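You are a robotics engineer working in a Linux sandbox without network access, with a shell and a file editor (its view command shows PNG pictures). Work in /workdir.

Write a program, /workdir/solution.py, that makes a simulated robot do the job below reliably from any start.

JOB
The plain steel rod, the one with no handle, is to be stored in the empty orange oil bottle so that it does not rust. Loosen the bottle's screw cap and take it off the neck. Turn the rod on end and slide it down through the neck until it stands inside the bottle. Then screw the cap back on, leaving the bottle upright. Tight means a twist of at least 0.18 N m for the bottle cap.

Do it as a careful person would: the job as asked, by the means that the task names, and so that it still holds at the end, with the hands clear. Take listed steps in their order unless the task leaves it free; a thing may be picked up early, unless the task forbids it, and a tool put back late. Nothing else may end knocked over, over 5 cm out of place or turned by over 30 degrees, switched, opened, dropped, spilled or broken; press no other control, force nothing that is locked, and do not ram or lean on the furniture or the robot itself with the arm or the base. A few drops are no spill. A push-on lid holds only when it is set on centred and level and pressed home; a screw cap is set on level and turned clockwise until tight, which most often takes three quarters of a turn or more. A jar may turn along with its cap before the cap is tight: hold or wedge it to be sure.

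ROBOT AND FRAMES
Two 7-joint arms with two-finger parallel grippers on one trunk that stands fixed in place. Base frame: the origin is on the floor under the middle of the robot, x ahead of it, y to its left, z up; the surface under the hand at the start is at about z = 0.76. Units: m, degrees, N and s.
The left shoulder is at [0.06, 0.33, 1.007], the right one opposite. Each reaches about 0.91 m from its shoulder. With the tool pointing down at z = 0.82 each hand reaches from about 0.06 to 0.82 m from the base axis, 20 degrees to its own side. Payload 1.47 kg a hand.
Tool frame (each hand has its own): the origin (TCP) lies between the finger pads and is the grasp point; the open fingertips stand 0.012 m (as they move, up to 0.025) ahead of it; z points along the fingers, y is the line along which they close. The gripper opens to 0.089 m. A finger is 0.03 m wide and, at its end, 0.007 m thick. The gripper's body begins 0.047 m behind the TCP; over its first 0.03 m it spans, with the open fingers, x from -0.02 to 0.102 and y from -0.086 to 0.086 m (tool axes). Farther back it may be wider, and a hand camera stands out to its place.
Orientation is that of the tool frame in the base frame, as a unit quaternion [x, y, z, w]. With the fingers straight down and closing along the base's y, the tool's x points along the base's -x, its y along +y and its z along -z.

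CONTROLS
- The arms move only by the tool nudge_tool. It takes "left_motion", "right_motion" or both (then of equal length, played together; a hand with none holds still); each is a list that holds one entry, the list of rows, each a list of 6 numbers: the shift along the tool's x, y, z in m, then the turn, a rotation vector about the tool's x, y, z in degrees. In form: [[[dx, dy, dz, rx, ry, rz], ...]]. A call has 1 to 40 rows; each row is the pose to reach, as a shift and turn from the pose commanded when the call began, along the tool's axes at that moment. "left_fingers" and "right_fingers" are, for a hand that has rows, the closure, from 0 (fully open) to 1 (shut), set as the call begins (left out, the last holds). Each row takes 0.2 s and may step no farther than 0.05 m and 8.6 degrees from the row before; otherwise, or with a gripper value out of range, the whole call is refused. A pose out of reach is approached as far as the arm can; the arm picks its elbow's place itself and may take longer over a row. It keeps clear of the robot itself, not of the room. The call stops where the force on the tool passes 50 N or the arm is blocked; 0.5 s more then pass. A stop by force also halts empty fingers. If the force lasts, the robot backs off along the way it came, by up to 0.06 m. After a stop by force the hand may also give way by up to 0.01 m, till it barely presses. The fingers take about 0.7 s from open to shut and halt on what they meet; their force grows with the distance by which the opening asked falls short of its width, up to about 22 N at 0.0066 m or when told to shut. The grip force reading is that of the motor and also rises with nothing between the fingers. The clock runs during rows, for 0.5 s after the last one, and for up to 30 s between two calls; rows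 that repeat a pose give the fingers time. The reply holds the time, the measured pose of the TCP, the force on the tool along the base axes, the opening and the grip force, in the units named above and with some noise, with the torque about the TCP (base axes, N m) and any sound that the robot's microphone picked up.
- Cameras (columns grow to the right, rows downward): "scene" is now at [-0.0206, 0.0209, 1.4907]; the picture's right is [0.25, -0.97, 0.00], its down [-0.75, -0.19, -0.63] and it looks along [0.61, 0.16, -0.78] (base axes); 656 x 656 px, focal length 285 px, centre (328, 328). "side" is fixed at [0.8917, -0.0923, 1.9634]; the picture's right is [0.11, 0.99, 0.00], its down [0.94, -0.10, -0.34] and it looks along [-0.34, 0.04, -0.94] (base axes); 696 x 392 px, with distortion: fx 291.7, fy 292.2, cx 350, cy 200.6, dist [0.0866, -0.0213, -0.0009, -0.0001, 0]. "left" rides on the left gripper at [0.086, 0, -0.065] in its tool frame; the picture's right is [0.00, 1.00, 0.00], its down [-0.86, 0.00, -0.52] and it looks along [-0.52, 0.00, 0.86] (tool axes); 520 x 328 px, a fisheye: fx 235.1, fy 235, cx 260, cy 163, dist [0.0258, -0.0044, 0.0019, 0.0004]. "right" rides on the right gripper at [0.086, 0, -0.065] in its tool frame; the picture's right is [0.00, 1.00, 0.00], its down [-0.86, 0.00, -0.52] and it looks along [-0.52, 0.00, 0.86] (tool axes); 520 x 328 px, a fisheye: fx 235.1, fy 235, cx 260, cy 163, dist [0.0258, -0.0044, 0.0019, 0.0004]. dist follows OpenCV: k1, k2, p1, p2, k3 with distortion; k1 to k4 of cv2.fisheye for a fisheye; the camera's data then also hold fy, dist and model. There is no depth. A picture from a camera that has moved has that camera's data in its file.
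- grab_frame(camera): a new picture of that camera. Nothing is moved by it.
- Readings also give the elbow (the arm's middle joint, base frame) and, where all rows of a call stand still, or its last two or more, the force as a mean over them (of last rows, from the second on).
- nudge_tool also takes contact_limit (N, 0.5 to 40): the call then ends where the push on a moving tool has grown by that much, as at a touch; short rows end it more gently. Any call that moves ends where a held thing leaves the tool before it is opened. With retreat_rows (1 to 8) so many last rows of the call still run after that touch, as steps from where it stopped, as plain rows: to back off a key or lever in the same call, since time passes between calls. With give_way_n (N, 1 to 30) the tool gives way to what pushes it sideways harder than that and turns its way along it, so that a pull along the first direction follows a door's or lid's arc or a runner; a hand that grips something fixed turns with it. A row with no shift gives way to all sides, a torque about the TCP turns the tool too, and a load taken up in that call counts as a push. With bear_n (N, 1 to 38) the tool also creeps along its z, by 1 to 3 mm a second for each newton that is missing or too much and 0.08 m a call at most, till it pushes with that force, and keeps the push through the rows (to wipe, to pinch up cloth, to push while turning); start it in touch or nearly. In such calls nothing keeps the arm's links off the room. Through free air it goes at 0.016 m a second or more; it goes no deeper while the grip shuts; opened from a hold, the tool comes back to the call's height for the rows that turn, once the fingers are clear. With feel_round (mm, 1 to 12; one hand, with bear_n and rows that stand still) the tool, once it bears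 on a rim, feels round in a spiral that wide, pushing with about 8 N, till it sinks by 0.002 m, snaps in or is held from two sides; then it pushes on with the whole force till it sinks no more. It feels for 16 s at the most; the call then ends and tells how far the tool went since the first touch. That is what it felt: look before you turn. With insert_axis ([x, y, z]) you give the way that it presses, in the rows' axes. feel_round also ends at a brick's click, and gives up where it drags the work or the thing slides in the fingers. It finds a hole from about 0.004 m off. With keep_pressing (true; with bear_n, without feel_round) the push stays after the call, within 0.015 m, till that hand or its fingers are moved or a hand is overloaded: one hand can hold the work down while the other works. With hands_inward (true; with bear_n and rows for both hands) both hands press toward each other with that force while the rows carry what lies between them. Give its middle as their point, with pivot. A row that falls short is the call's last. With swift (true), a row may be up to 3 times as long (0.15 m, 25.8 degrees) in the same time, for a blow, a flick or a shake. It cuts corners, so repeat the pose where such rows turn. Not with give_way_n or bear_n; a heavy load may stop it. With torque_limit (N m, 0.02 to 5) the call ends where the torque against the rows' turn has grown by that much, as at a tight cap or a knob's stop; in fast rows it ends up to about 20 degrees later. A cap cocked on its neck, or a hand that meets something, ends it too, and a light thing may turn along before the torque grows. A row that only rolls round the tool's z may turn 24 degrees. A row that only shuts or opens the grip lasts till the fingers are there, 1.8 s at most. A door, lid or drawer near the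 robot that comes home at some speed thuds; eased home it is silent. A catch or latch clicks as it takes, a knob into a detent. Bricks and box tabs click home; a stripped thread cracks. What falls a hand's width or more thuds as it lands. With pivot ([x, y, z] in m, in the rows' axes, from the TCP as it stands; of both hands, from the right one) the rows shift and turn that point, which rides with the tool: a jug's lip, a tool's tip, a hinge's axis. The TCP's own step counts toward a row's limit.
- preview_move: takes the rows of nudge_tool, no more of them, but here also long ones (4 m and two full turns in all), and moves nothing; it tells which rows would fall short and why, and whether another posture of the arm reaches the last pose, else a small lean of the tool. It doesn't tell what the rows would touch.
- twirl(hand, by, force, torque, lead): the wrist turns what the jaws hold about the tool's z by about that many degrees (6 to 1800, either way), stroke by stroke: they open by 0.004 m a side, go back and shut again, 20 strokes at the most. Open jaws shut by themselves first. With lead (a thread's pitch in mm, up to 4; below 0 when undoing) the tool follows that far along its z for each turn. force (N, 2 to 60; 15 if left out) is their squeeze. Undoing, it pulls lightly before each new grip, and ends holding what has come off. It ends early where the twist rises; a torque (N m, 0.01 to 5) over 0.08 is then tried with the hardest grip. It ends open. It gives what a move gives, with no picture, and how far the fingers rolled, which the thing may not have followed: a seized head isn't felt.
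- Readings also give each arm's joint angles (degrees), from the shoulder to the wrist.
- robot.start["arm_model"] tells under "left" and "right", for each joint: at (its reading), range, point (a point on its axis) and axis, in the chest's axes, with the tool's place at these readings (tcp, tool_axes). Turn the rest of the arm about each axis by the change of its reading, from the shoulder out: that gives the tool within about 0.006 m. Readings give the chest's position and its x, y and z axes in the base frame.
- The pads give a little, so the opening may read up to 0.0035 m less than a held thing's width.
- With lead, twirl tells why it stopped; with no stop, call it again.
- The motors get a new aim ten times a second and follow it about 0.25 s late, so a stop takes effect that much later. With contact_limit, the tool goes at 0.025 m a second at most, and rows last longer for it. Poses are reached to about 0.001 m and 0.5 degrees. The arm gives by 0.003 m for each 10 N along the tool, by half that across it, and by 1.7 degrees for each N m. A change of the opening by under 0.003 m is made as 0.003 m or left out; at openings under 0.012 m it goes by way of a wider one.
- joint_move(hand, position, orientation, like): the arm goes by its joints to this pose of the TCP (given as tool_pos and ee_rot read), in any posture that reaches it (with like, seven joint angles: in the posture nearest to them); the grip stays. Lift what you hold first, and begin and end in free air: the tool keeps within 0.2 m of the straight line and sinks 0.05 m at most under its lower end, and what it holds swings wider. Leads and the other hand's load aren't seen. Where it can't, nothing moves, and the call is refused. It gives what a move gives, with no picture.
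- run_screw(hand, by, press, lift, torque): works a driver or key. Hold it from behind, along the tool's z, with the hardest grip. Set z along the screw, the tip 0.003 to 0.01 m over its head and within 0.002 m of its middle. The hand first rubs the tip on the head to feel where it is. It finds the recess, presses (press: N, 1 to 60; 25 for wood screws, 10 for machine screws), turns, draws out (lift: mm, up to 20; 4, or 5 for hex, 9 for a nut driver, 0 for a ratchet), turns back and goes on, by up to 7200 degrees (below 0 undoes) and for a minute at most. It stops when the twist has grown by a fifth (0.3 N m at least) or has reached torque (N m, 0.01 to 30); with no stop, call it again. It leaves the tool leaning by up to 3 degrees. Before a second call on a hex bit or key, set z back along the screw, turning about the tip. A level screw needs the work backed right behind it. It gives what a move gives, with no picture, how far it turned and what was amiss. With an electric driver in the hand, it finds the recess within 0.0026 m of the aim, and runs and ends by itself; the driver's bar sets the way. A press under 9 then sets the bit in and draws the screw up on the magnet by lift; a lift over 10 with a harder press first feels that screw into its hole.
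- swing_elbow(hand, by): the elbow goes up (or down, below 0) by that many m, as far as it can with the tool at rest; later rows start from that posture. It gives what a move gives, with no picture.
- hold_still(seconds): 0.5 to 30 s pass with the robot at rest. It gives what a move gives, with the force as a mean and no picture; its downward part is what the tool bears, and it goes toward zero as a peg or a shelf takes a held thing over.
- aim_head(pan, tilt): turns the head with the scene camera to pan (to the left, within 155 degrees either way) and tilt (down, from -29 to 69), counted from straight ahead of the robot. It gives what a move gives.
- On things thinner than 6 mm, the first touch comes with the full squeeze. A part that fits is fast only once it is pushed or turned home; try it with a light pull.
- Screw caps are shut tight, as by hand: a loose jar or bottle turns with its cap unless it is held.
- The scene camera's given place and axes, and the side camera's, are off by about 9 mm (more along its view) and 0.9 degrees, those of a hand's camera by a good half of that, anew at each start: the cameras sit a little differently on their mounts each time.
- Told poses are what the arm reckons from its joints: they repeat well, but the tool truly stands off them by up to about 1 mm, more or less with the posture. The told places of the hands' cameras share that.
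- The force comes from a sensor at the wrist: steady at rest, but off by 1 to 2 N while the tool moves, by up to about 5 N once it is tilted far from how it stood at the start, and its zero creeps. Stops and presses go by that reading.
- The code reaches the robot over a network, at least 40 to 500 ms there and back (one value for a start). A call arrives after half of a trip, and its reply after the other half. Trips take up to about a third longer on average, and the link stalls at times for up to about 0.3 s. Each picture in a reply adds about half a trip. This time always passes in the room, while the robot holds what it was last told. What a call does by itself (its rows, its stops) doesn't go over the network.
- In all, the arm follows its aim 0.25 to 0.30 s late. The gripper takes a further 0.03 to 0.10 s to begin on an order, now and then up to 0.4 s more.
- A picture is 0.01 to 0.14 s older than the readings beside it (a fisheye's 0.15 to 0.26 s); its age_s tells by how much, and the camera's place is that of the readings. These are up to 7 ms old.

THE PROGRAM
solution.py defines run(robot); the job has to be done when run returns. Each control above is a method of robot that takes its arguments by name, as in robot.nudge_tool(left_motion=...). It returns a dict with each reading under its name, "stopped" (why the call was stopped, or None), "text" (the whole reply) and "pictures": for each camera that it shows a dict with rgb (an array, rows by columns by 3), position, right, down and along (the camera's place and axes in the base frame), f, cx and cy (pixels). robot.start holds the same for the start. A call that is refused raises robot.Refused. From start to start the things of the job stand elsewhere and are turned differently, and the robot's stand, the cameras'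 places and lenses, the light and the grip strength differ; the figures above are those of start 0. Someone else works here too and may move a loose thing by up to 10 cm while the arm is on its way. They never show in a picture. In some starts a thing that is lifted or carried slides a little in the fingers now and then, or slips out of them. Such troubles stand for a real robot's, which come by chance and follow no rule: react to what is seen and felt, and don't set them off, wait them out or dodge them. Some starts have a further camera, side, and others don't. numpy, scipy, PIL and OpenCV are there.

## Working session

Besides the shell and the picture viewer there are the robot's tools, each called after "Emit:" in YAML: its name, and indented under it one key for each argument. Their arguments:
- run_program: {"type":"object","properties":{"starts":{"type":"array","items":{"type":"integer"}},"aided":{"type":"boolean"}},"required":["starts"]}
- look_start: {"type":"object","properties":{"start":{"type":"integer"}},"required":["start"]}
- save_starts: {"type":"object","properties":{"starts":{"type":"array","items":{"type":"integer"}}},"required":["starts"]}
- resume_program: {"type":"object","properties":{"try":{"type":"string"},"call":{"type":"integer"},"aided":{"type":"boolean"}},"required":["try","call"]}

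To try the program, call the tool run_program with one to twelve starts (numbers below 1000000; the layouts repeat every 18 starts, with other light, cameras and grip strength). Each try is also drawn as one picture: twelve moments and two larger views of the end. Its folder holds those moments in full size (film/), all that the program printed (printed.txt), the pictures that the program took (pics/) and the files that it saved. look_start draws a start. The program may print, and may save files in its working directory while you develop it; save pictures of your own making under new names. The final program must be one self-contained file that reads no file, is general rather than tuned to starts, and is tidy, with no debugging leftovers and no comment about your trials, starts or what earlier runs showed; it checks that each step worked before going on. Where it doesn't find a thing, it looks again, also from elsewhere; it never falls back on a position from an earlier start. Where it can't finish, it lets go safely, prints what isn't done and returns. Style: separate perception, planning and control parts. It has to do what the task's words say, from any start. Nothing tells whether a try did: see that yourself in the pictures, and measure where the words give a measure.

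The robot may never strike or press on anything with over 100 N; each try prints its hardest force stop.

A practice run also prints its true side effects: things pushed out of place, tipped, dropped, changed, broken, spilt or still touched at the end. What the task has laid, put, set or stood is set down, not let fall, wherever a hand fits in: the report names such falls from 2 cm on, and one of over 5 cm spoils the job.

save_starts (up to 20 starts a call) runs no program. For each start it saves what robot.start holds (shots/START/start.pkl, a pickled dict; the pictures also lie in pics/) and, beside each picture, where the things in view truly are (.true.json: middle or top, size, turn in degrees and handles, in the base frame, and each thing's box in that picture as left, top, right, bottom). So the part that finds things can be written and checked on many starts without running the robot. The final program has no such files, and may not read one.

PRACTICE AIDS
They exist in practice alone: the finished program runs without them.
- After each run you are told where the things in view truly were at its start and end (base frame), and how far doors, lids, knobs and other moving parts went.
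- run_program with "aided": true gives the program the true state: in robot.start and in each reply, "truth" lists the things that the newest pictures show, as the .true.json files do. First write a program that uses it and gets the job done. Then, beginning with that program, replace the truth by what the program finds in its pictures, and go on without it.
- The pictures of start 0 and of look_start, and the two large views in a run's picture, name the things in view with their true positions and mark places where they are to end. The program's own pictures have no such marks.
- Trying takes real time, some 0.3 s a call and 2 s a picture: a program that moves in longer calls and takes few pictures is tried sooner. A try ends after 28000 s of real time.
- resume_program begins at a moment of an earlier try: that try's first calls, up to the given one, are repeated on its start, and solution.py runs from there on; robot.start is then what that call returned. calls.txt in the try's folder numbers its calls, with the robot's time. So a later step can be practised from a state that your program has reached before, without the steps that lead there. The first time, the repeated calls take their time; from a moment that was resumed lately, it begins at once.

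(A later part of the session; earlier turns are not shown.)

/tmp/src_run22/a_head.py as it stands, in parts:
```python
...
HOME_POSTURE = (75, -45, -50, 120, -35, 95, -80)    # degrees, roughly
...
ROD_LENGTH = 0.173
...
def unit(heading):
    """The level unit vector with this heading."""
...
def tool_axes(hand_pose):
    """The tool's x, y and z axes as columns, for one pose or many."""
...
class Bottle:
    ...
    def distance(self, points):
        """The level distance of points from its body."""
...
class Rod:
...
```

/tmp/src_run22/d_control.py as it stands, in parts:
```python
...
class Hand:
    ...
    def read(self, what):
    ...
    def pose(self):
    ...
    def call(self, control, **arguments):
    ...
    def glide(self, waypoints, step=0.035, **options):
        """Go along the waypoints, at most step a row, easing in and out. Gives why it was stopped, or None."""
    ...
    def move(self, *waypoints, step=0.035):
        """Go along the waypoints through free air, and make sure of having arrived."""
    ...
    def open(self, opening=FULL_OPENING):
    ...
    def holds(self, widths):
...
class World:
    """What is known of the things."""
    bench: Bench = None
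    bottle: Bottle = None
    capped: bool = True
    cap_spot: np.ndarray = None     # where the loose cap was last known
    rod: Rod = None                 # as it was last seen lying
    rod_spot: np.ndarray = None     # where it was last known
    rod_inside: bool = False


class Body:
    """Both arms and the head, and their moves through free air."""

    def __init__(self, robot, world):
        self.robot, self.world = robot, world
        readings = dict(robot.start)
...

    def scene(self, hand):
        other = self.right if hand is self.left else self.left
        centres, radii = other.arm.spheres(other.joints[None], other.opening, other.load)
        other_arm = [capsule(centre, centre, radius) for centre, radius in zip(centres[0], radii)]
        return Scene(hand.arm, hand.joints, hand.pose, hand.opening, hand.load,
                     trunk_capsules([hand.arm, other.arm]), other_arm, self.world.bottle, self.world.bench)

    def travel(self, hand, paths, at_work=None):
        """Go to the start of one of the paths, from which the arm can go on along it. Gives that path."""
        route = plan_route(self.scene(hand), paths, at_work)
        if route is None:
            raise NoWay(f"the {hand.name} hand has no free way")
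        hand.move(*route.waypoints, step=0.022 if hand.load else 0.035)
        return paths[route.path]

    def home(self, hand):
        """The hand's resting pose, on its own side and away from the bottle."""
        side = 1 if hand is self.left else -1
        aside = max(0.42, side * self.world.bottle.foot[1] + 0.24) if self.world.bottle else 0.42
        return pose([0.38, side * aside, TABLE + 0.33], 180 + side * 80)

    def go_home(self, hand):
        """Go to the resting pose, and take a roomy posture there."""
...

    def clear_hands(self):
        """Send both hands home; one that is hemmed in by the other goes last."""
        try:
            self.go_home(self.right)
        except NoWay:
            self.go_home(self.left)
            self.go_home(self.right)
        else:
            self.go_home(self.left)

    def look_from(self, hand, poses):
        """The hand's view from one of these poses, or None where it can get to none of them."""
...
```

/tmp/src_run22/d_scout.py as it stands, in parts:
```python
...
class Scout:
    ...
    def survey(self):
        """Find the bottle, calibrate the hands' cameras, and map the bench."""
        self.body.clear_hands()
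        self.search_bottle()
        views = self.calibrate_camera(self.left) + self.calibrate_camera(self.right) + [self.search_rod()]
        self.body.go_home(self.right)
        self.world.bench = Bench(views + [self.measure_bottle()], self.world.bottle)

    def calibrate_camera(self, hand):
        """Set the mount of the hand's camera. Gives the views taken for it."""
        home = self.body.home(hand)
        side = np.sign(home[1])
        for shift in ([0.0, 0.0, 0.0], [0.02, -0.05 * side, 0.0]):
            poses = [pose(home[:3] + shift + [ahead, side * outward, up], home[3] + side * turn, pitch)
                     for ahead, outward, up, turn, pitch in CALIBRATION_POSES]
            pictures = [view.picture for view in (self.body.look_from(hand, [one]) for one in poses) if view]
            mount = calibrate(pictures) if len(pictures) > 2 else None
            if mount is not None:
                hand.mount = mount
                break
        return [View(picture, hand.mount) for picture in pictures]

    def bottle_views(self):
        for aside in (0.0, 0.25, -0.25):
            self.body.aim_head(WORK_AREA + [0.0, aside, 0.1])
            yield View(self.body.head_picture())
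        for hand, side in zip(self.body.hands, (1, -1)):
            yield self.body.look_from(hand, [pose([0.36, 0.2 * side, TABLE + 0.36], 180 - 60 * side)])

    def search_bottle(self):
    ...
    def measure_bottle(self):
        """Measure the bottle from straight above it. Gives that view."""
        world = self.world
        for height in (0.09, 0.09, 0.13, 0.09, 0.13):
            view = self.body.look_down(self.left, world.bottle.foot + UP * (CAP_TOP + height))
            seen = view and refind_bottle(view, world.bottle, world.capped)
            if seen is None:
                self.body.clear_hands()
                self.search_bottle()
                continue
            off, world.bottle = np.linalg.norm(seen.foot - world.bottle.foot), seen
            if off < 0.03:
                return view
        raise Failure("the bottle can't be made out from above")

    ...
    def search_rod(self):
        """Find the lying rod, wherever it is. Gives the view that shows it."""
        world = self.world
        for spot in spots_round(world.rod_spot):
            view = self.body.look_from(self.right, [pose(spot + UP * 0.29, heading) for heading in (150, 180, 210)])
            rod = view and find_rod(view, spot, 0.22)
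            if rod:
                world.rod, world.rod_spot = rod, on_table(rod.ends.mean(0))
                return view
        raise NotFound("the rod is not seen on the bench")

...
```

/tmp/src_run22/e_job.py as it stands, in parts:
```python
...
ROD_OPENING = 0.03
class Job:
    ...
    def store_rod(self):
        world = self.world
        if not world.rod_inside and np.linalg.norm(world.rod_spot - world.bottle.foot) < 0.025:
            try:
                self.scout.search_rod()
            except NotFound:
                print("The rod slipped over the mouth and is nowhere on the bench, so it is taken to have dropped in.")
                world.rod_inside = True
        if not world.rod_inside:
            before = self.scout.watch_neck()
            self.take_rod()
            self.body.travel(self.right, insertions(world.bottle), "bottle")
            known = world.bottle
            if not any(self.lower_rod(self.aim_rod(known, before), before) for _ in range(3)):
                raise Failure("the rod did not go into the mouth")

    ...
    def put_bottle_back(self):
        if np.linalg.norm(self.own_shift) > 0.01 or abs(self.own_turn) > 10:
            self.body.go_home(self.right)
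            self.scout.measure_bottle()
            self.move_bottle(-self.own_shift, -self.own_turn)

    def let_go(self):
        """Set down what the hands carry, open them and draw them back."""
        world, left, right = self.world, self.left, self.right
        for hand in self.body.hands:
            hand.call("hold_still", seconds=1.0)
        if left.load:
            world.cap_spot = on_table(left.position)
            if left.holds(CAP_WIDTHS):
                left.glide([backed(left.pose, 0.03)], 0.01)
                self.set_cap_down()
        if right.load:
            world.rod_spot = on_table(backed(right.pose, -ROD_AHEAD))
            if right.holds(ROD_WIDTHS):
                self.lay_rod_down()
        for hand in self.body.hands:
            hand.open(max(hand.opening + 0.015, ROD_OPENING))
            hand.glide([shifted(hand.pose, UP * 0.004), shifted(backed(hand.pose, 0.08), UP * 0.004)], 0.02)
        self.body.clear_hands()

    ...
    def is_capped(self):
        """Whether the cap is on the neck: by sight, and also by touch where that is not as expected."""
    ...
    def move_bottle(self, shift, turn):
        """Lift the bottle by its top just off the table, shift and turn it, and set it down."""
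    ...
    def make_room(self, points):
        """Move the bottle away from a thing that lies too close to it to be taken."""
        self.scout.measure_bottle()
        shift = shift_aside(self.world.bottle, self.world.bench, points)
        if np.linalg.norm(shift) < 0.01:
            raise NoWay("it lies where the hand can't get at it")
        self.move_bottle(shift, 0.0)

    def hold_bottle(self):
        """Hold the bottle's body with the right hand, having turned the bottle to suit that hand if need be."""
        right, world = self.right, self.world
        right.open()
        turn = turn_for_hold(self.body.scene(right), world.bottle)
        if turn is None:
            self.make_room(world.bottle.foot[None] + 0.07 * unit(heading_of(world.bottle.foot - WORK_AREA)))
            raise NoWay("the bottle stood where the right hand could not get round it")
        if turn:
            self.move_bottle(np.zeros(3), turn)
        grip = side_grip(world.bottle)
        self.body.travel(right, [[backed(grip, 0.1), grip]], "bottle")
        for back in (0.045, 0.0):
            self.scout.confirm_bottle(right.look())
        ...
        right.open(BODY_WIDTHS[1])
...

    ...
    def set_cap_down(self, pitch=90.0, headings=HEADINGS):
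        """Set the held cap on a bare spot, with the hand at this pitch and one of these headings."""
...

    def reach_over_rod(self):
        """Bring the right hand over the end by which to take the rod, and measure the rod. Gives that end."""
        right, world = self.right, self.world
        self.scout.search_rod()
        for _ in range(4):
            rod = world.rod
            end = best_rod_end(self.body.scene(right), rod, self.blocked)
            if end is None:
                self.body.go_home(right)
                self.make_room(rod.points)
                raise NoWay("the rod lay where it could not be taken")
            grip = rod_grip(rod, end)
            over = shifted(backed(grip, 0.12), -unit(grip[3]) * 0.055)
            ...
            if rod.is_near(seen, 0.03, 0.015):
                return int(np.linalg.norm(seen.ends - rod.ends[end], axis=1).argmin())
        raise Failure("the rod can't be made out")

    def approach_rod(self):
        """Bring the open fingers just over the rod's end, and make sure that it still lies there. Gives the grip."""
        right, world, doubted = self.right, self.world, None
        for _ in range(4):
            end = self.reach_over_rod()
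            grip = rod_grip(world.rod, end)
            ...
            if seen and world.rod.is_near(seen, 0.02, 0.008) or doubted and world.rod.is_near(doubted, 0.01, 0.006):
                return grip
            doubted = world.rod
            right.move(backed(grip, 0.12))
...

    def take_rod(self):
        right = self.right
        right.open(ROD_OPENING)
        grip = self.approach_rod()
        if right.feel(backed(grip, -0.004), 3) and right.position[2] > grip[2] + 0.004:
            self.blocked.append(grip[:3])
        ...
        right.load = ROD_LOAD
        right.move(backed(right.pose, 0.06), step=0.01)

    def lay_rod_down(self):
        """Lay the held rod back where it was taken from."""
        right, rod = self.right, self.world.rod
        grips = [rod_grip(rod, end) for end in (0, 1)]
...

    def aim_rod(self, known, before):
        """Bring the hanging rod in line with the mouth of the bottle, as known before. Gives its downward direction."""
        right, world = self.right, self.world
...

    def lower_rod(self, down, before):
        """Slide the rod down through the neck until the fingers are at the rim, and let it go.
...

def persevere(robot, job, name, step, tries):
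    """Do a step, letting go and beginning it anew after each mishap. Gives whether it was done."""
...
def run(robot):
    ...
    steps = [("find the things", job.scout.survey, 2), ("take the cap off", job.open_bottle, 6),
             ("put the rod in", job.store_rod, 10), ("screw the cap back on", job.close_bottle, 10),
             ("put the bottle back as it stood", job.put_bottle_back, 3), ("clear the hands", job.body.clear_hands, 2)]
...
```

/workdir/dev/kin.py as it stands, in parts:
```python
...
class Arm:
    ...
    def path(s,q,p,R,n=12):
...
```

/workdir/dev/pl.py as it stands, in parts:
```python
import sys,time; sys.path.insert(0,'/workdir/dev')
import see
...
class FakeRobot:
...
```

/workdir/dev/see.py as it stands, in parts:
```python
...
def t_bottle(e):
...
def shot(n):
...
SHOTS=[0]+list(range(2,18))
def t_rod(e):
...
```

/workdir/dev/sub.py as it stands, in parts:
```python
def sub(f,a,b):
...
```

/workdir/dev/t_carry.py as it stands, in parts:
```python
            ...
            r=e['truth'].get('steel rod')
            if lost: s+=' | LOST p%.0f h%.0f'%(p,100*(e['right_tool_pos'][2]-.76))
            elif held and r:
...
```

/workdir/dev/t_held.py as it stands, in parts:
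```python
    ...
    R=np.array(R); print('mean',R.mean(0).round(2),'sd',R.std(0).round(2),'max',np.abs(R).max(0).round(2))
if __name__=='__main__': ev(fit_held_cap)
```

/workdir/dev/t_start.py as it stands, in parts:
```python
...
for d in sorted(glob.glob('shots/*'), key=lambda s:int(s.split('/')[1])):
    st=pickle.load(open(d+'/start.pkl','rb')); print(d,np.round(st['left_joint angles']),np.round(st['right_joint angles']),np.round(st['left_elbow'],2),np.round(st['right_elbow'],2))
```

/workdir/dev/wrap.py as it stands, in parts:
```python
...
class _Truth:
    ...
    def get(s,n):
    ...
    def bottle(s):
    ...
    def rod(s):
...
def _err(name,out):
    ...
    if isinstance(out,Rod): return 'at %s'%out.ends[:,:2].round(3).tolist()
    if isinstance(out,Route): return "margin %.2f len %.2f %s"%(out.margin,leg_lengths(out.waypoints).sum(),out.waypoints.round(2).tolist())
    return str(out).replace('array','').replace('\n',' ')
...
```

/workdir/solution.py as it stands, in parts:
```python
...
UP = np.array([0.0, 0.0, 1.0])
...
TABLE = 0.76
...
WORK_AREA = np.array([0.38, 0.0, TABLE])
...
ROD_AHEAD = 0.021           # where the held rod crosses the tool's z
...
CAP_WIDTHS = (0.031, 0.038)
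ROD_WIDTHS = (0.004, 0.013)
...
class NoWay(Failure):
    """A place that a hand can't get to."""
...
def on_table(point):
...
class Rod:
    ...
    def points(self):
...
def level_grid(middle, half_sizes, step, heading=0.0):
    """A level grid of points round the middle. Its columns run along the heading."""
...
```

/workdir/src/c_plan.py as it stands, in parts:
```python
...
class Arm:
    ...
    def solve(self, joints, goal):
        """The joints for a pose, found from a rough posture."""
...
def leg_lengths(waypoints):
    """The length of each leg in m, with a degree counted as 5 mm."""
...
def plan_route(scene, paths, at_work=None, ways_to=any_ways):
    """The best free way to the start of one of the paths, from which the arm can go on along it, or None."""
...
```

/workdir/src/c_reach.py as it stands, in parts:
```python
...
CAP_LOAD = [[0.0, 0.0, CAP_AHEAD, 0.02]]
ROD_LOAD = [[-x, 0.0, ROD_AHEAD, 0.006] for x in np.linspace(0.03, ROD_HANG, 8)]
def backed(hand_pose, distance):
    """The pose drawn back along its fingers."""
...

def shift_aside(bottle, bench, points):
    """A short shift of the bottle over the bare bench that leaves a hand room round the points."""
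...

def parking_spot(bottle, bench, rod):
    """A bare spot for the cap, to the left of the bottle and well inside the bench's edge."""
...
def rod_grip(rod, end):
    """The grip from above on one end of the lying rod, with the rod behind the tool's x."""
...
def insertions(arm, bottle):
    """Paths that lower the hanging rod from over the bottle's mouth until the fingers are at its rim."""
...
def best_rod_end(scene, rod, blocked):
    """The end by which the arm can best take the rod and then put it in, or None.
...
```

```bash
cd /workdir && cat > dev/t_low.py <<'E'
import sys; sys.path.insert(0,'/workdir/dev')
from pl import *
class Strip:
    def room(s,p):
        p=np.atleast_2d(p); return np.minimum(p[...,0]-.23,.54-p[...,0]).clip(0)
def homed(st,bottle):
    w=World(bottle=bottle,bench=Strip(),capped=False); b=Body(FakeRobot(st),w)
    for h in b.hands:
        home=b.home(h); q=h.arm.solve(np.radians(HOME_POSTURE),home)
        h.readings.update({h.name+'_joint angles':np.degrees(q),h.name+'_tool_pos':home[:3],h.name+'_ee_rot':Rotation.from_matrix(tool_axes(home)).as_quat(),h.name+'_width':.03})
    return b
def trial(b,h,rod,generic=True):
    out=''
    for end in (0,1):
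        sc=b.scene(h); grip=rod_grip(rod,end)
        there=plan_route(sc,[[backed(grip,.12),grip,backed(grip,.06)]],'table')
        if not there: out+=' | e%d --'%end; continue
        ld=replace(sc,joints=there.joints,at=backed(grip,.06),opening=.01,load=ROD_LOAD)
        t=time.time(); lo=plan_route(ld,insertions(sc.arm,sc.bottle),'bottle',low_ways); t=time.time()-t
        out+=' | e%d %.2f low %s %.0fs'%(end,there.margin,'%.2f len %.2f'%(lo.margin,leg_lengths(lo.waypoints).sum()) if lo else 'NONE',t)
        if not lo and generic:
            g=plan_route(ld,insertions(sc.arm,sc.bottle),'bottle'); out+=' gen %s'%(g and round(g.margin,2))
    return out
if __name__=='__main__':
    for n in SHOTS:
        st=shot(n); b=homed(st,t_bottle(st)); rod=t_rod(st)
        print(n,b.world.bottle.foot[:2].round(2),rod.ends.mean(0)[:2].round(2),trial(b,b.right,rod),flush=True)
E
python3 dev/t_low.py
```

```text
0 [0.31 0.21] [ 0.39 -0.06]  | e0 1.50 low 0.71 len 0.83 0s | e1 1.50 low 0.71 len 1.24 0s
2 [0.39 0.08] [ 0.29 -0.06]  | e0 0.73 low 0.71 len 1.19 1s | e1 1.00 low 0.71 len 0.86 0s
3 [0.44 0.13] [ 0.32 -0.1 ]  | e0 0.98 low 0.71 len 1.49 0s | e1 1.32 low 0.71 len 0.78 0s
4 [ 0.35 -0.05] [ 0.42 -0.27]  | e0 1.19 low 0.71 len 0.94 0s | e1 1.06 low 0.71 len 1.06 0s
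5 [0.44 0.26] [ 0.34 -0.29]  | e0 0.92 low 0.53 len 0.99 1s | e1 0.39 low 0.43 len 1.14 1s
6 [ 0.47 -0.03] [ 0.39 -0.26]  | e0 1.32 low 0.71 len 1.38 0s | e1 1.07 low 0.71 len 0.82 0s
7 [ 0.39 -0.15] [ 0.28 -0.08]  | e0 1.50 low 0.65 len 0.80 1s | e1 0.31 low 0.43 len 1.64 0s
8 [ 0.28 -0.05] [ 0.4  -0.38]  | e0 1.08 low 0.71 len 0.89 0s | e1 1.30 low 0.71 len 1.71 0s
9 [0.32 0.22] [ 0.41 -0.06]  | e0 1.50 low 0.71 len 1.74 0s | e1 1.50 low 0.71 len 0.81 0s
10 [0.33 0.14] [ 0.48 -0.05]  | e0 1.26 low 0.71 len 0.89 0s | e1 1.39 low 0.71 len 1.08 0s
11 [0.33 0.06] [ 0.33 -0.16]  | e0 0.68 low 0.71 len 1.05 0s | e1 1.42 low 0.71 len 0.86 0s
12 [0.32 0.05] [ 0.37 -0.26]  | e0 1.26 low 0.65 len 1.34 0s | e1 1.21 low 0.71 len 0.77 0s
13 [0.28 0.14] [ 0.29 -0.2 ]  | e0 1.13 low 0.71 len 0.88 0s | e1 0.22 low 0.22 len 1.49 2s
14 [0.39 0.16] [ 0.35 -0.24]  | e0 1.38 low 0.63 len 1.36 0s | e1 1.11 low 0.71 len 0.79 0s
15 [0.39 0.03] [ 0.44 -0.19]  | e0 1.50 low 0.71 len 1.47 0s | e1 --
16 [0.37 0.11] [ 0.35 -0.16]  | e0 1.50 low 0.71 len 1.23 0s | e1 1.17 low 0.71 len 0.83 0s
17 [0.33 0.2 ] [ 0.4  -0.21]  | e0 1.05 low 0.71 len 1.59 0s | e1 1.45 low 0.71 len 0.83 0s
```

```bash
cd /workdir && cat > dev/t_low2.py <<'E'
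import sys; sys.path.insert(0,'/workdir/dev')
from t_low import *
rng=np.random.default_rng(int(sys.argv[1])); tally={}
for k in range(60):
    n=SHOTS[k%17]; st=shot(n); b=homed(st,t_bottle(st)); B=b.world.bottle
    while True:
        c=np.array([rng.uniform(.26,.52),B.foot[1]+rng.uniform(-.3,.25),.765]); u=unit(rng.uniform(0,180))*ROD_LENGTH/2; rod=Rod(np.array([c-u,c+u]))
        if B.distance(rod.points).min()>.006: break
    t=time.time(); e=[best_rod_end(b.scene(h),rod,[]) for h in (b.right,b.left)]; t=time.time()-t
    key=('left of' if c[1]>B.foot[1] else 'right of',e[0] is not None,e[1] is not None); tally[key]=tally.get(key,0)+1
    if e[0] is None: print(n,B.foot[:2].round(2),rod.ends[:,:2].round(2).tolist(),'gap',B.distance(rod.ends).round(2),e,'%.0fs'%t,flush=True)
print(tally)
E
(python3 dev/t_low2.py 1 > /tmp/a1.txt &  python3 dev/t_low2.py 2 > /tmp/a2.txt; wait); cat /tmp/a1.txt /tmp/a2.txt
```

```text
0 [0.31 0.21] [[0.32, 0.39], [0.47, 0.47]] gap [0.11 0.24] [None, 0] 2s
11 [0.33 0.06] [[0.26, -0.04], [0.28, 0.13]] gap [0.05 0.03] [None, None] 3s
14 [0.39 0.16] [[0.35, 0.24], [0.25, 0.39]] gap [0.05 0.22] [None, None] 2s
17 [0.33 0.2 ] [[0.48, 0.29], [0.49, 0.47]] gap [0.1  0.25] [None, 0] 2s
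2 [0.39 0.08] [[0.39, 0.18], [0.5, 0.31]] gap [0.02 0.18] [None, 1] 2s
5 [0.44 0.26] [[0.35, 0.31], [0.18, 0.36]] gap [0.06 0.23] [None, None] 2s
11 [0.33 0.06] [[0.26, 0.02], [0.32, 0.18]] gap [0.02 0.06] [None, None] 3s
17 [0.33 0.2 ] [[0.47, 0.29], [0.36, 0.43]] gap [0.1  0.16] [None, 0] 2s
10 [0.33 0.14] [[0.43, 0.14], [0.42, 0.31]] gap [0.03 0.12] [None, 1] 3s
13 [0.28 0.14] [[0.33, 0.31], [0.44, 0.44]] gap [0.11 0.28] [None, 1] 2s
17 [0.33 0.2 ] [[0.45, 0.26], [0.38, 0.42]] gap [0.07 0.16] [None, 0] 2s
0 [0.31 0.21] [[0.27, 0.32], [0.44, 0.33]] gap [0.05 0.11] [None, 1] 2s
3 [0.44 0.13] [[0.39, 0.18], [0.33, 0.35]] gap [0.04 0.2 ] [None, 1] 3s
{('left of', False, True): 9, ('right of', True, True): 30, ('left of', True, True): 14, ('right of', False, False): 1, ('left of', False, False): 3, ('right of', True, False): 3}
3 [0.44 0.13] [[0.35, 0.11], [0.39, 0.28]] gap [0.02 0.12] [None, 1] 3s
9 [0.32 0.22] [[0.36, 0.34], [0.27, 0.48]] gap [0.05 0.2 ] [None, 1] 2s
10 [0.33 0.14] [[0.46, 0.12], [0.51, 0.28]] gap [0.06 0.15] [None, 1] 3s
14 [0.39 0.16] [[0.45, 0.31], [0.3, 0.4]] gap [0.09 0.21] [None, 0] 2s
15 [0.39 0.03] [[0.38, 0.18], [0.34, 0.35]] gap [0.09 0.26] [None, 1] 3s
3 [0.44 0.13] [[0.33, 0.3], [0.46, 0.42]] gap [0.17 0.22] [None, 0] 2s
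12 [0.32 0.05] [[0.56, 0.18], [0.43, 0.28]] gap [0.2 0.2] [None, 1] 2s
13 [0.28 0.14] [[0.3, 0.3], [0.24, 0.46]] gap [0.09 0.25] [None, 0] 3s
15 [0.39 0.03] [[0.39, 0.18], [0.34, 0.34]] gap [0.09 0.25] [None, 1] 2s
0 [0.31 0.21] [[0.31, 0.33], [0.22, 0.48]] gap [0.05 0.22] [None, 1] 3s
5 [0.44 0.26] [[0.27, 0.33], [0.44, 0.37]] gap [0.14 0.04] [None, 0] 3s
15 [0.39 0.03] [[0.39, 0.16], [0.51, 0.29]] gap [0.07 0.22] [None, 1] 2s
7 [ 0.39 -0.15] [[0.31, -0.2], [0.34, -0.03]] gap [0.05 0.06] [None, None] 3s
{('right of', True, True): 30, ('left of', False, True): 12, ('left of', True, True): 12, ('right of', True, False): 5, ('left of', False, False): 1}
```

```bash
cd /workdir && python3 - <<'E'
import sys,re; sys.path.insert(0,'dev')
from sub import sub
# ---- shift_aside
s=open('src/c_reach.py').read()
a=s.index('def shift_aside('); b=s.index('def parking_spot(')
s=s[:a]+'''def shift_aside(bottle, bench, points, loose):
    """A short shift of the bottle, over the bare bench and past the loose points, that leaves room round the points."""
    shifts = level_grid(np.zeros(3), (0.12, 0.12), 0.01).reshape(-1, 3)
    ways = shifts[:, None] * np.linspace(0, 1, 7)[:, None]
    gap, past = (bottle.distance(spots - ways[:, :, None]).min(2, initial=most)
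                 for spots, most in ((points, 0.11), (loose, 0.03)))
    room = bench.room(bottle.foot + ways).clip(0, 0.08)
    free = np.all([(space >= space[:, :1] - give).all(1) for space, give in ((gap, 0.002), (past, 0.002), (room, 0.005))], 0)
    cost = 0.3 * np.linalg.norm(shifts, axis=1) + 0.15 * np.linalg.norm(bottle.foot + shifts - WORK_AREA, axis=1)
    return shifts[np.where(free, gap[:, -1] - cost, -np.inf).argmax()]


'''+s[b:]
s=s.replace('''    free = np.all([(space >= space[:, :1] - give).all(1) for space, give in ((gap, 0.002), (past, 0.002), (room, 0.005))], 0)
''','''    free = ((gap >= gap[:, :1] - 0.002) & (past >= past[:, :1] - 0.002) & (room >= room[:, :1] - 0.005)).all(1)
''')
open('src/c_reach.py','w').write(s)
# ---- control
sub('d_control.py','''    rod_inside: bool = False

''','''    rod_inside: bool = False

    def loose_points(self):
        """Points on those of the job's things that lie loose on the bench."""
        cap, rod = [] if self.capped else [self.cap_spot], [] if self.rod_inside else self.rod.points
        return np.reshape([*cap, *rod], (-1, 3))

''')
sub('d_control.py','''    def scene(self, hand):
        other = self.right if hand is self.left else self.left
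''','''    def other(self, hand):
        return self.right if hand is self.left else self.left

    def scene(self, hand):
        other = self.other(hand)
''')
sub('d_control.py','def travel(self, hand, paths, at_work=None):','def travel(self, hand, paths, at_work=None, ways_to=any_ways):')
sub('d_control.py','plan_route(self.scene(hand), paths, at_work)','plan_route(self.scene(hand), paths, at_work, ways_to)')
sub('d_control.py','''        side = 1 if hand is self.left else -1
''','''        side = hand.arm.side
''')
sub('d_control.py','''    def clear_hands(self):''','''    def make_way(self, hand):
        """Get the other hand out of this one's way."""
        other = self.other(hand)
        if np.linalg.norm(other.position - self.home(other)[:3]) > 0.1:
            self.go_home(other)

    def clear_hands(self):''')
sub('d_scout.py','''        home = self.body.home(hand)
        side = np.sign(home[1])
''','''        home, side = self.body.home(hand), hand.arm.side
''')
sub('d_scout.py','''        for hand, side in zip(self.body.hands, (1, -1)):
            yield self.body.look_from(hand, [pose([0.36, 0.2 * side, TABLE + 0.36], 180 - 60 * side)])
''','''        for hand in self.body.hands:
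            side = hand.arm.side
            yield self.body.look_from(hand, [pose([0.36, 0.2 * side, TABLE + 0.36], 180 - 60 * side)])
''')
sub('d_scout.py','''            view = self.body.look_from(self.right, [pose(spot + UP * 0.29, heading) for heading in (150, 180, 210)])
''','''            hand = self.left if spot[1] > 0.15 else self.right
            self.body.make_way(hand)
            view = self.body.look_from(hand, [pose(spot + UP * 0.29, heading) for heading in (150, 180, 210)])
''')
sub('d_scout.py','''        self.body.go_home(self.right)
        self.world.bench''','''        self.world.bench''')
sub('d_scout.py','''        world = self.world
        for height in (0.09, 0.09, 0.13, 0.09, 0.13):''','''        world = self.world
        self.body.make_way(self.left)
        for height in (0.09, 0.09, 0.13, 0.09, 0.13):''')
# ---- job
sub('e_job.py','''            self.take_rod()
            self.body.travel(self.right, insertions(world.bottle), "bottle")
            known = world.bottle
            if not any(self.lower_rod(self.aim_rod(known, before), before) for _ in range(3)):''','''            known, hand = world.bottle, self.take_rod()
            self.body.travel(hand, insertions(hand.arm, known), "bottle", low_ways)
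            if not any(self.lower_rod(hand, self.aim_rod(hand, known, before), before) for _ in range(3)):''')
sub('e_job.py','''        self.body.go_home(self.right)
        if self.is_capped():
            self.hold_bottle()
        else:''','''        self.body.clear_hands()
        if self.is_capped():
            self.hold_bottle()
        else:''')
sub('e_job.py','''            self.body.go_home(self.right)
            self.scout.measure_bottle()
            self.move_bottle(-self''','''            self.scout.measure_bottle()
            self.move_bottle(-self''')
sub('e_job.py','''        world, left, right = self.world, self.left, self.right
        for hand in self.body.hands:
            hand.call("hold_still", seconds=1.0)
        if left.load:
            world.cap_spot = on_table(left.position)
            if left.holds(CAP_WIDTHS):
                left.glide([backed(left.pose, 0.03)], 0.01)
                self.set_cap_down()
        if right.load:
            world.rod_spot = on_table(backed(right.pose, -ROD_AHEAD))
            if right.holds(ROD_WIDTHS):
                self.lay_rod_down()
''','''        world, left = self.world, self.left
        left.call("hold_still", seconds=2.0)
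        if left.load is CAP_LOAD:
            world.cap_spot = on_table(left.position)
            if left.holds(CAP_WIDTHS):
                left.glide([backed(left.pose, 0.03)], 0.01)
                self.set_cap_down()
        for hand in self.body.hands:
            if hand.load is ROD_LOAD:
                world.rod_spot = on_table(hand.position + hand.axes @ np.mean(ROD_LOAD, 0)[:3])
                if hand.holds(ROD_WIDTHS):
                    self.lay_rod_down(hand)
''')
sub('e_job.py','shift_aside(self.world.bottle, self.world.bench, points)','shift_aside(self.world.bottle, self.world.bench, points, self.world.loose_points())')
s=open('src/e_job.py').read()
a=s.index('    def reach_over_rod('); b=s.index('def persevere(')
t=s[a:b]
t=t.replace('''    def reach_over_rod(self):
        """Bring the right hand over the end by which to take the rod, and measure the rod. Gives that end."""
        right, world = self.right, self.world
''','''    def choose_rod_grip(self):
        """The hand that is to take the rod, and the end by which; the left comes first only on its own side."""
        world = self.world
        on_left = world.rod_spot[1] > max(world.bottle.foot[1], 0.0) + 0.05
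        for hand in (self.left, self.right) if on_left else (self.right, self.left):
            self.body.make_way(hand)
            hand.open(ROD_OPENING)
            end = best_rod_end(self.body.scene(hand), world.rod, self.blocked)
            if end is not None:
                return hand, end
        self.make_room(world.rod.points)
        raise NoWay("the rod lay where it could not be taken")

    def reach_over_rod(self):
        """Bring a hand over the end by which to take the rod, and measure the rod. Gives that hand and end."""
        world = self.world
''')
t=t.replace('''            end = best_rod_end(self.body.scene(right), rod, self.blocked)
            if end is None:
                self.body.go_home(right)
                self.make_room(rod.points)
                raise NoWay("the rod lay where it could not be taken")
''','''            hand, end = self.choose_rod_grip()
''')
t=t.replace('return int(np.linalg','return hand, int(np.linalg')
t=t.replace('''        """Bring the open fingers just over the rod's end, and make sure that it still lies there. Gives the grip."""
        right, world, doubted = self.right, self.world, None
''','''        """Bring open fingers just over the rod's end, and see that it still lies there. Gives the hand and grip."""
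        world, doubted = self.world, None
''').replace('end = self.reach_over_rod()','hand, end = self.reach_over_rod()').replace('                return grip\n','                return hand, grip\n')
t=t.replace('''        right = self.right
        right.open(ROD_OPENING)
        grip = self.approach_rod()
''','''        """Pick the rod up by one end. Gives the hand that holds it."""
        hand, grip = self.approach_rod()
''').replace('''        right.move(backed(right.pose, 0.06), step=0.01)
''','''        right.move(backed(right.pose, CARRY_HEIGHT), step=0.01)
        return hand
''')
t=t.replace('def lay_rod_down(self):','def lay_rod_down(self, hand):').replace('right, rod = self.right, self.world.rod','rod = self.world.rod')
t=t.replace('def aim_rod(self, known','def aim_rod(self, hand, known').replace('def lower_rod(self, down','def lower_rod(self, hand, down').replace('right, world = self.right, self.world','world = self.world')
t=re.sub(r'(?<![.\w])right(?=[.,])','hand',t)
s=s[:a]+t+s[b:]
s=s.replace('job.store_rod, 10)','job.store_rod, 16)')
open('src/e_job.py','w').write(s)
print(t)
E
sed -i 's/"""Bring the hanging rod in line with the mouth of the bottle, as known before. Gives its downward direction."""/"""Bring the hanging rod in line with the mouth of the bottle as known before. Gives its downward direction."""/' src/e_job.py; ./build.sh final;  awk 'length>120{print NR": "length}' solution.py; ./build.sh dev
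```

```text
    def choose_rod_grip(self):
        """The hand that is to take the rod, and the end by which; the left comes first only on its own side."""
        world = self.world
        on_left = world.rod_spot[1] > max(world.bottle.foot[1], 0.0) + 0.05
        for hand in (self.left, self.right) if on_left else (self.right, self.left):
            self.body.make_way(hand)
            hand.open(ROD_OPENING)
            end = best_rod_end(self.body.scene(hand), world.rod, self.blocked)
            if end is not None:
                return hand, end
        self.make_room(world.rod.points)
        raise NoWay("the rod lay where it could not be taken")

    def reach_over_rod(self):
        """Bring a hand over the end by which to take the rod, and measure the rod. Gives that hand and end."""
        world = self.world
        self.scout.search_rod()
        for _ in range(4):
            rod = world.rod
            hand, end = self.choose_rod_grip()
            grip = rod_grip(rod, end)
            over = shifted(backed(grip, 0.12), -unit(grip[3]) * 0.055)
            self.body.travel(hand, [[over, backed(grip, 0.08), grip]], "table")
            seen = find_rod(hand.look(), world.rod_spot, 0.13)
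            if seen is None:
                self.scout.search_rod()
                continue
            world.rod, world.rod_spot = seen, on_table(seen.ends.mean(0))
            if rod.is_near(seen, 0.03, 0.015):
                return hand, int(np.linalg.norm(seen.ends - rod.ends[end], axis=1).argmin())
        raise Failure("the rod can't be made out")

    def approach_rod(self):
        """Bring open fingers just over the rod's end, and see that it still lies there. Gives the hand and grip."""
        world, doubted = self.world, None
        for _ in range(4):
            hand, end = self.reach_over_rod()
            grip = rod_grip(world.rod, end)
            hand.move(backed(grip, 0.08), backed(grip, 0.035))
            seen = find_rod(hand.look(), world.rod_spot, 0.04)
            if seen and world.rod.is_near(seen, 0.02, 0.008) or doubted and world.rod.is_near(doubted, 0.01, 0.006):
                return hand, grip
            doubted = world.rod
            hand.move(backed(grip, 0.12))
        raise Failure("the rod is not where it lay")

    def take_rod(self):
        """Pick the rod up by one end. Gives the hand that holds it."""
        hand, grip = self.approach_rod()
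        if hand.feel(backed(grip, -0.004), 3) and hand.position[2] > grip[2] + 0.004:
            self.blocked.append(grip[:3])
            raise Failure("a finger met something on its way round the rod")
        hand.move(backed(hand.pose, 0.0006))
        hand.shut()
        if not hand.holds(ROD_WIDTHS):
            raise Failure("the fingers missed the rod")
        hand.load = ROD_LOAD
        hand.move(backed(hand.pose, CARRY_HEIGHT), step=0.01)
        return hand

    def lay_rod_down(self, hand):
        """Lay the held rod back where it was taken from."""
        rod = self.world.rod
        grips = [rod_grip(rod, end) for end in (0, 1)]
        hand.glide([shifted(hand.pose, UP * 0.04)], 0.015)
        _, grip = self.body.travel(hand, [[backed(grip, 0.06), grip] for grip in grips], "table")
        hand.feel(backed(grip, -0.002), 3, 0.004)
        self.world.rod_spot = on_table(rod.ends.mean(0))

    def bottle_shift(self, view, before):
        """How far the head sees the bottle to have moved between two views."""
        now, then = (refind_bottle(one, self.world.bottle, False) for one in (view, before))
        if now is None or then is None:
            raise Failure("the head has lost sight of the bottle")
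        return now.foot - then.foot

    def aim_rod(self, hand, known, before):
        """Bring the hanging rod in line with the mouth of the bottle, as known before. Gives its downward direction."""
        world = self.world
        for _ in range(7):
            view = View(self.body.head_picture(), before.mount)
            world.bottle = Bottle(known.foot + self.bottle_shift(view, before), known.heading)
            ahead = unit(hand.pose[3])
            hanging = find_hanging_rod(view, before, hand.position + hand.axes[:, 2] * ROD_AHEAD, ahead, ROD_HANG)
            if hanging is None or not hand.holds(ROD_WIDTHS):
                raise Failure("the rod is not seen hanging from the fingers")
            grip, down = hanging
            rim = world.bottle.foot + UP * RIM_HEIGHT
            miss = rim - grip - down * (rim[2] - grip[2]) / down[2]
            lean = np.degrees(np.arcsin(down @ ahead))
            if np.linalg.norm(miss) < 0.0025 and abs(lean) < 4:
                return down
            if abs(lean) < 4:
                hand.move(shifted(hand.pose, 0.8 * miss), step=0.015)
            else:
                hand.move(shifted(hand.pose, on_table(rim) - on_table(grip)) + [0, 0, 0, 0, lean], step=0.015)
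        raise Failure("the rod can't be brought in line with the mouth")

    def lower_rod(self, hand, down, before):
        """Slide the rod down through the neck until the fingers are at the rim, and let it go.

        Gives False, with the rod back where it hung, if it does not find the mouth.
        """
        world = self.world
        start = hand.pose
        depth = (TABLE + RIM_HEIGHT + FINGER_HALF_WIDTH + 0.0015 - start[2]) / down[2]
        aimed = View(self.body.head_picture(), before.mount)
        if (hand.feel(shifted(start, down * (depth - ROD_HANG + 0.045)), 3)
                or np.linalg.norm(self.bottle_shift(View(self.body.head_picture(), before.mount), aimed)) > 0.008):
            hand.move(start, step=0.01)
            return False
        hand.load, world.rod_inside = [], True
        hand.feel(shifted(start, down * depth), 3, 0.005)
        hand.open(ROD_OPENING)
        hand.move(shifted(hand.pose, UP * 0.02), shifted(backed(hand.pose, 0.08), UP * 0.03))
        return True



1767 solution.py
1864 solution.py
```

Emit:
run_program:
  starts: [130,113,114,133,17,15]
  aided: true

```text
start 130: the program ran to its end; ended at 492 s after 205 calls; force stops 0; side effects: none; picture: runs/023_start130/film.png
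truly, at the start (base frame, m): oil bottle middle [0.349, -0.047, 0.865], turned -39.0 degrees; steel rod middle [0.415, -0.272, 0.765], turned 1.0 degrees; tool stand middle [0.956, -0.199, 0.786], turned 90.0 degrees; bottle cap middle [0.349, -0.047, 0.964], turned -39.0 degrees; green battery middle [0.58, -0.049, 0.775], turned 95.0 degrees; glass fuse middle [0.6, 0.138, 0.763], turned 175.0 degrees; yellow screwdriver middle [0.65, 0.026, 0.767], turned 102.0 degrees
truly, at the end (base frame, m): oil bottle middle [0.349, -0.047, 0.865], turned -39.0 degrees; steel rod middle [0.36, -0.049, 0.85], turned 150.0 degrees; tool stand middle [0.956, -0.199, 0.786], turned 90.0 degrees; insulating tape middle [0.555, 0.42, 0.769], turned 90.0 degrees; spirit pad tin middle [0.562, 0.335, 0.769], turned 90.0 degrees; bottle cap middle [0.349, -0.047, 0.964], turned -100.0 degrees; tape roll middle [0.66, 0.285, 0.783], turned 90.0 degrees; red meter lead middle [0.67, -0.335, 0.773]; black meter lead middle [0.649, -0.266, 0.773]
truly, parts that move: carton flap turns from 0 (shut) to 150 (open) degrees: -0 at the start, -0 to -0 on the way, -0 at the end
The rod is in the bottle, and the cap is tight.

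start 113: the program ran to its end; ended at 695 s after 266 calls; force stops 0; side effects: none; picture: runs/023_start113/film.png
truly, at the start (base frame, m): oil bottle middle [0.441, 0.265, 0.865], turned -96.0 degrees; steel rod middle [0.344, -0.287, 0.765], turned -149.0 degrees; tool stand middle [0.956, -0.249, 0.786], turned 90.0 degrees; bottle cap middle [0.441, 0.265, 0.964], turned -96.0 degrees; green battery middle [0.58, -0.099, 0.775], turned 95.0 degrees
truly, at the end (base frame, m): oil bottle middle [0.442, 0.266, 0.865], turned -96.0 degrees; steel rod middle [0.441, 0.264, 0.85], turned -85.0 degrees; tool stand middle [0.956, -0.249, 0.786], turned 90.0 degrees; bottle cap middle [0.442, 0.266, 0.964], turned 18.0 degrees; insulating tape middle [0.555, 0.37, 0.769], turned 90.0 degrees; black meter lead middle [0.649, -0.316, 0.773]; spirit pad tin middle [0.562, 0.285, 0.769], turned 90.0 degrees; red meter lead middle [0.67, -0.385, 0.773]; fan rotor middle [0.696, 0.456, 0.777], turned 155.0 degrees
truly, parts that move: iron mains switch turns from -12 (shut) to 12 (open) degrees: -12 at the start, -12 to -12 on the way, -12 at the end; carton flap turns from 0 (shut) to 150 (open) degrees: -0 at the start, -0 to -0 on the way, -0 at the end
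While trying to put the rod in: what the right hand held has slipped out.
While trying to put the rod in: what the right hand held has slipped out.
The rod is in the bottle, and the cap is tight.

start 114: the program ran to its end; ended at 639 s after 286 calls; force stops 0; side effects: none; picture: runs/023_start114/film.png
truly, at the start (base frame, m): oil bottle middle [0.473, -0.034, 0.865], turned -1.0 degrees; steel rod middle [0.388, -0.257, 0.765], turned 107.0 degrees; tool stand middle [1.006, -0.199, 0.786], turned 90.0 degrees; bottle cap middle [0.473, -0.034, 0.964], turned -1.0 degrees
truly, at the end (base frame, m): oil bottle middle [0.474, -0.034, 0.865], turned -1.0 degrees; steel rod middle [0.474, -0.034, 0.832], turned 161.0 degrees; tool stand middle [1.006, -0.199, 0.786], turned 90.0 degrees; insulating tape middle [0.605, 0.42, 0.769], turned 90.0 degrees; spirit pad tin middle [0.612, 0.335, 0.769], turned 90.0 degrees; bottle cap middle [0.474, -0.034, 0.964], turned 158.0 degrees
truly, parts that move: meter power key slides from 0 (shut) to 2 (open) mm: -0 at the start, -0 to -0 on the way, -0 at the end
While trying to put the rod in: what the right hand held has slipped out.
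While trying to put the rod in: what the right hand held has slipped out.
The rod is in the bottle, and the cap is tight.

start 133: the program ran to its end; ended at 437 s after 199 calls; force stops 0; side effects: none; picture: runs/023_start133/film.png
truly, at the start (base frame, m): oil bottle middle [0.388, -0.147, 0.865], turned 101.0 degrees; steel rod middle [0.278, -0.079, 0.765], turned -88.0 degrees; tool stand middle [0.957, -0.299, 0.786], turned 90.0 degrees; bottle cap middle [0.388, -0.147, 0.964], turned 101.0 degrees
truly, at the end (base frame, m): oil bottle middle [0.388, -0.147, 0.865], turned 100.0 degrees; steel rod middle [0.394, -0.157, 0.85], turned 113.0 degrees; tool stand middle [0.957, -0.299, 0.786], turned 90.0 degrees; bottle cap middle [0.388, -0.147, 0.964], turned 109.0 degrees; insulating tape middle [0.555, 0.32, 0.769], turned 90.0 degrees; spirit pad tin middle [0.562, 0.235, 0.769], turned 90.0 degrees; black meter lead middle [0.649, -0.366, 0.773]; red meter lead middle [0.67, -0.435, 0.773]; fan rotor middle [0.696, 0.406, 0.777], turned 155.0 degrees
truly, parts that move: iron mains switch turns from -12 (shut) to 12 (open) degrees: -12 at the start, -12 to -12 on the way, -12 at the end; meter power key slides from 0 (shut) to 2 (open) mm: -0 at the start, -0 to -0 on the way, -0 at the end
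The rod is in the bottle, and the cap is tight.

start 17: the program ran to its end; ended at 1311 s after 604 calls; force stops 0; side effects: none; picture: runs/023_start17/film.png
truly, at the start (base frame, m): oil bottle middle [0.33, 0.198, 0.865], turned -111.0 degrees; steel rod middle [0.4, -0.206, 0.765], turned 61.0 degrees; tool stand middle [0.956, -0.249, 0.786], turned 90.0 degrees; bottle cap middle [0.33, 0.198, 0.964], turned -111.0 degrees; green battery middle [0.58, -0.099, 0.775], turned 95.0 degrees; spirit pad tin middle [0.562, 0.285, 0.769], turned 90.0 degrees; insulating tape middle [0.555, 0.37, 0.769], turned 90.0 degrees; yellow screwdriver middle [0.65, -0.024, 0.767], turned 102.0 degrees
truly, at the end (base frame, m): oil bottle middle [0.334, 0.199, 0.865], turned -111.0 degrees; steel rod middle [0.334, 0.199, 0.832], turned 87.0 degrees; tool stand middle [0.956, -0.249, 0.786], turned 90.0 degrees; bottle cap middle [0.334, 0.199, 0.964], turned 103.0 degrees; insulating tape middle [0.555, 0.37, 0.769], turned 90.0 degrees; spirit pad tin middle [0.562, 0.285, 0.769], turned 90.0 degrees; black meter lead middle [0.649, -0.316, 0.773]; red meter lead middle [0.67, -0.385, 0.773]; fan rotor middle [0.696, 0.456, 0.777], turned 155.0 degrees
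truly, parts that move: iron mains switch turns from -12 (shut) to 12 (open) degrees: -12 at the start, -12 to -12 on the way, -12 at the end; carton flap turns from 0 (shut) to 150 (open) degrees: -0 at the start, -0 to -0 on the way, -0 at the end
While trying to take the cap off: what the left hand held has slipped out.
While trying to put the rod in: what the right hand held has slipped out.
While trying to put the rod in: what the right hand held has slipped out.
While trying to put the rod in: what the right hand held has slipped out.
While trying to put the rod in: what the right hand held has slipped out.
While trying to put the rod in: what the right hand held has slipped out.
While trying to put the rod in: what the right hand held has slipped out.
While trying to screw the cap back on: what the left hand held has slipped out.
While trying to screw the cap back on: what the left hand held has slipped out.
While trying to screw the cap back on: what the left hand held has slipped out.
The rod is in the bottle, and the cap is tight.

start 15: the program ran to its end; ended at 534 s after 229 calls; force stops 0; side effects: none; picture: runs/023_start15/film.png
truly, at the start (base frame, m): oil bottle middle [0.389, 0.027, 0.865], turned -93.0 degrees; steel rod middle [0.441, -0.189, 0.765], turned 100.0 degrees; tool stand middle [1.007, -0.299, 0.786], turned 90.0 degrees; bottle cap middle [0.389, 0.027, 0.964], turned -93.0 degrees; green battery middle [0.63, -0.148, 0.775], turned 95.0 degrees
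truly, at the end (base frame, m): oil bottle middle [0.39, 0.028, 0.865], turned -93.0 degrees; steel rod middle [0.394, 0.04, 0.85], turned -107.0 degrees; tool stand middle [1.007, -0.299, 0.786], turned 90.0 degrees; insulating tape middle [0.605, 0.32, 0.769], turned 90.0 degrees; bottle cap middle [0.39, 0.028, 0.964], turned 24.0 degrees; spirit pad tin middle [0.612, 0.235, 0.769], turned 90.0 degrees
truly, parts that move: iron mains switch turns from -12 (shut) to 12 (open) degrees: -12 at the start, -12 to -12 on the way, -12 at the end
While trying to put the rod in: what the right hand held has slipped out.
The rod is in the bottle, and the cap is tight.
```

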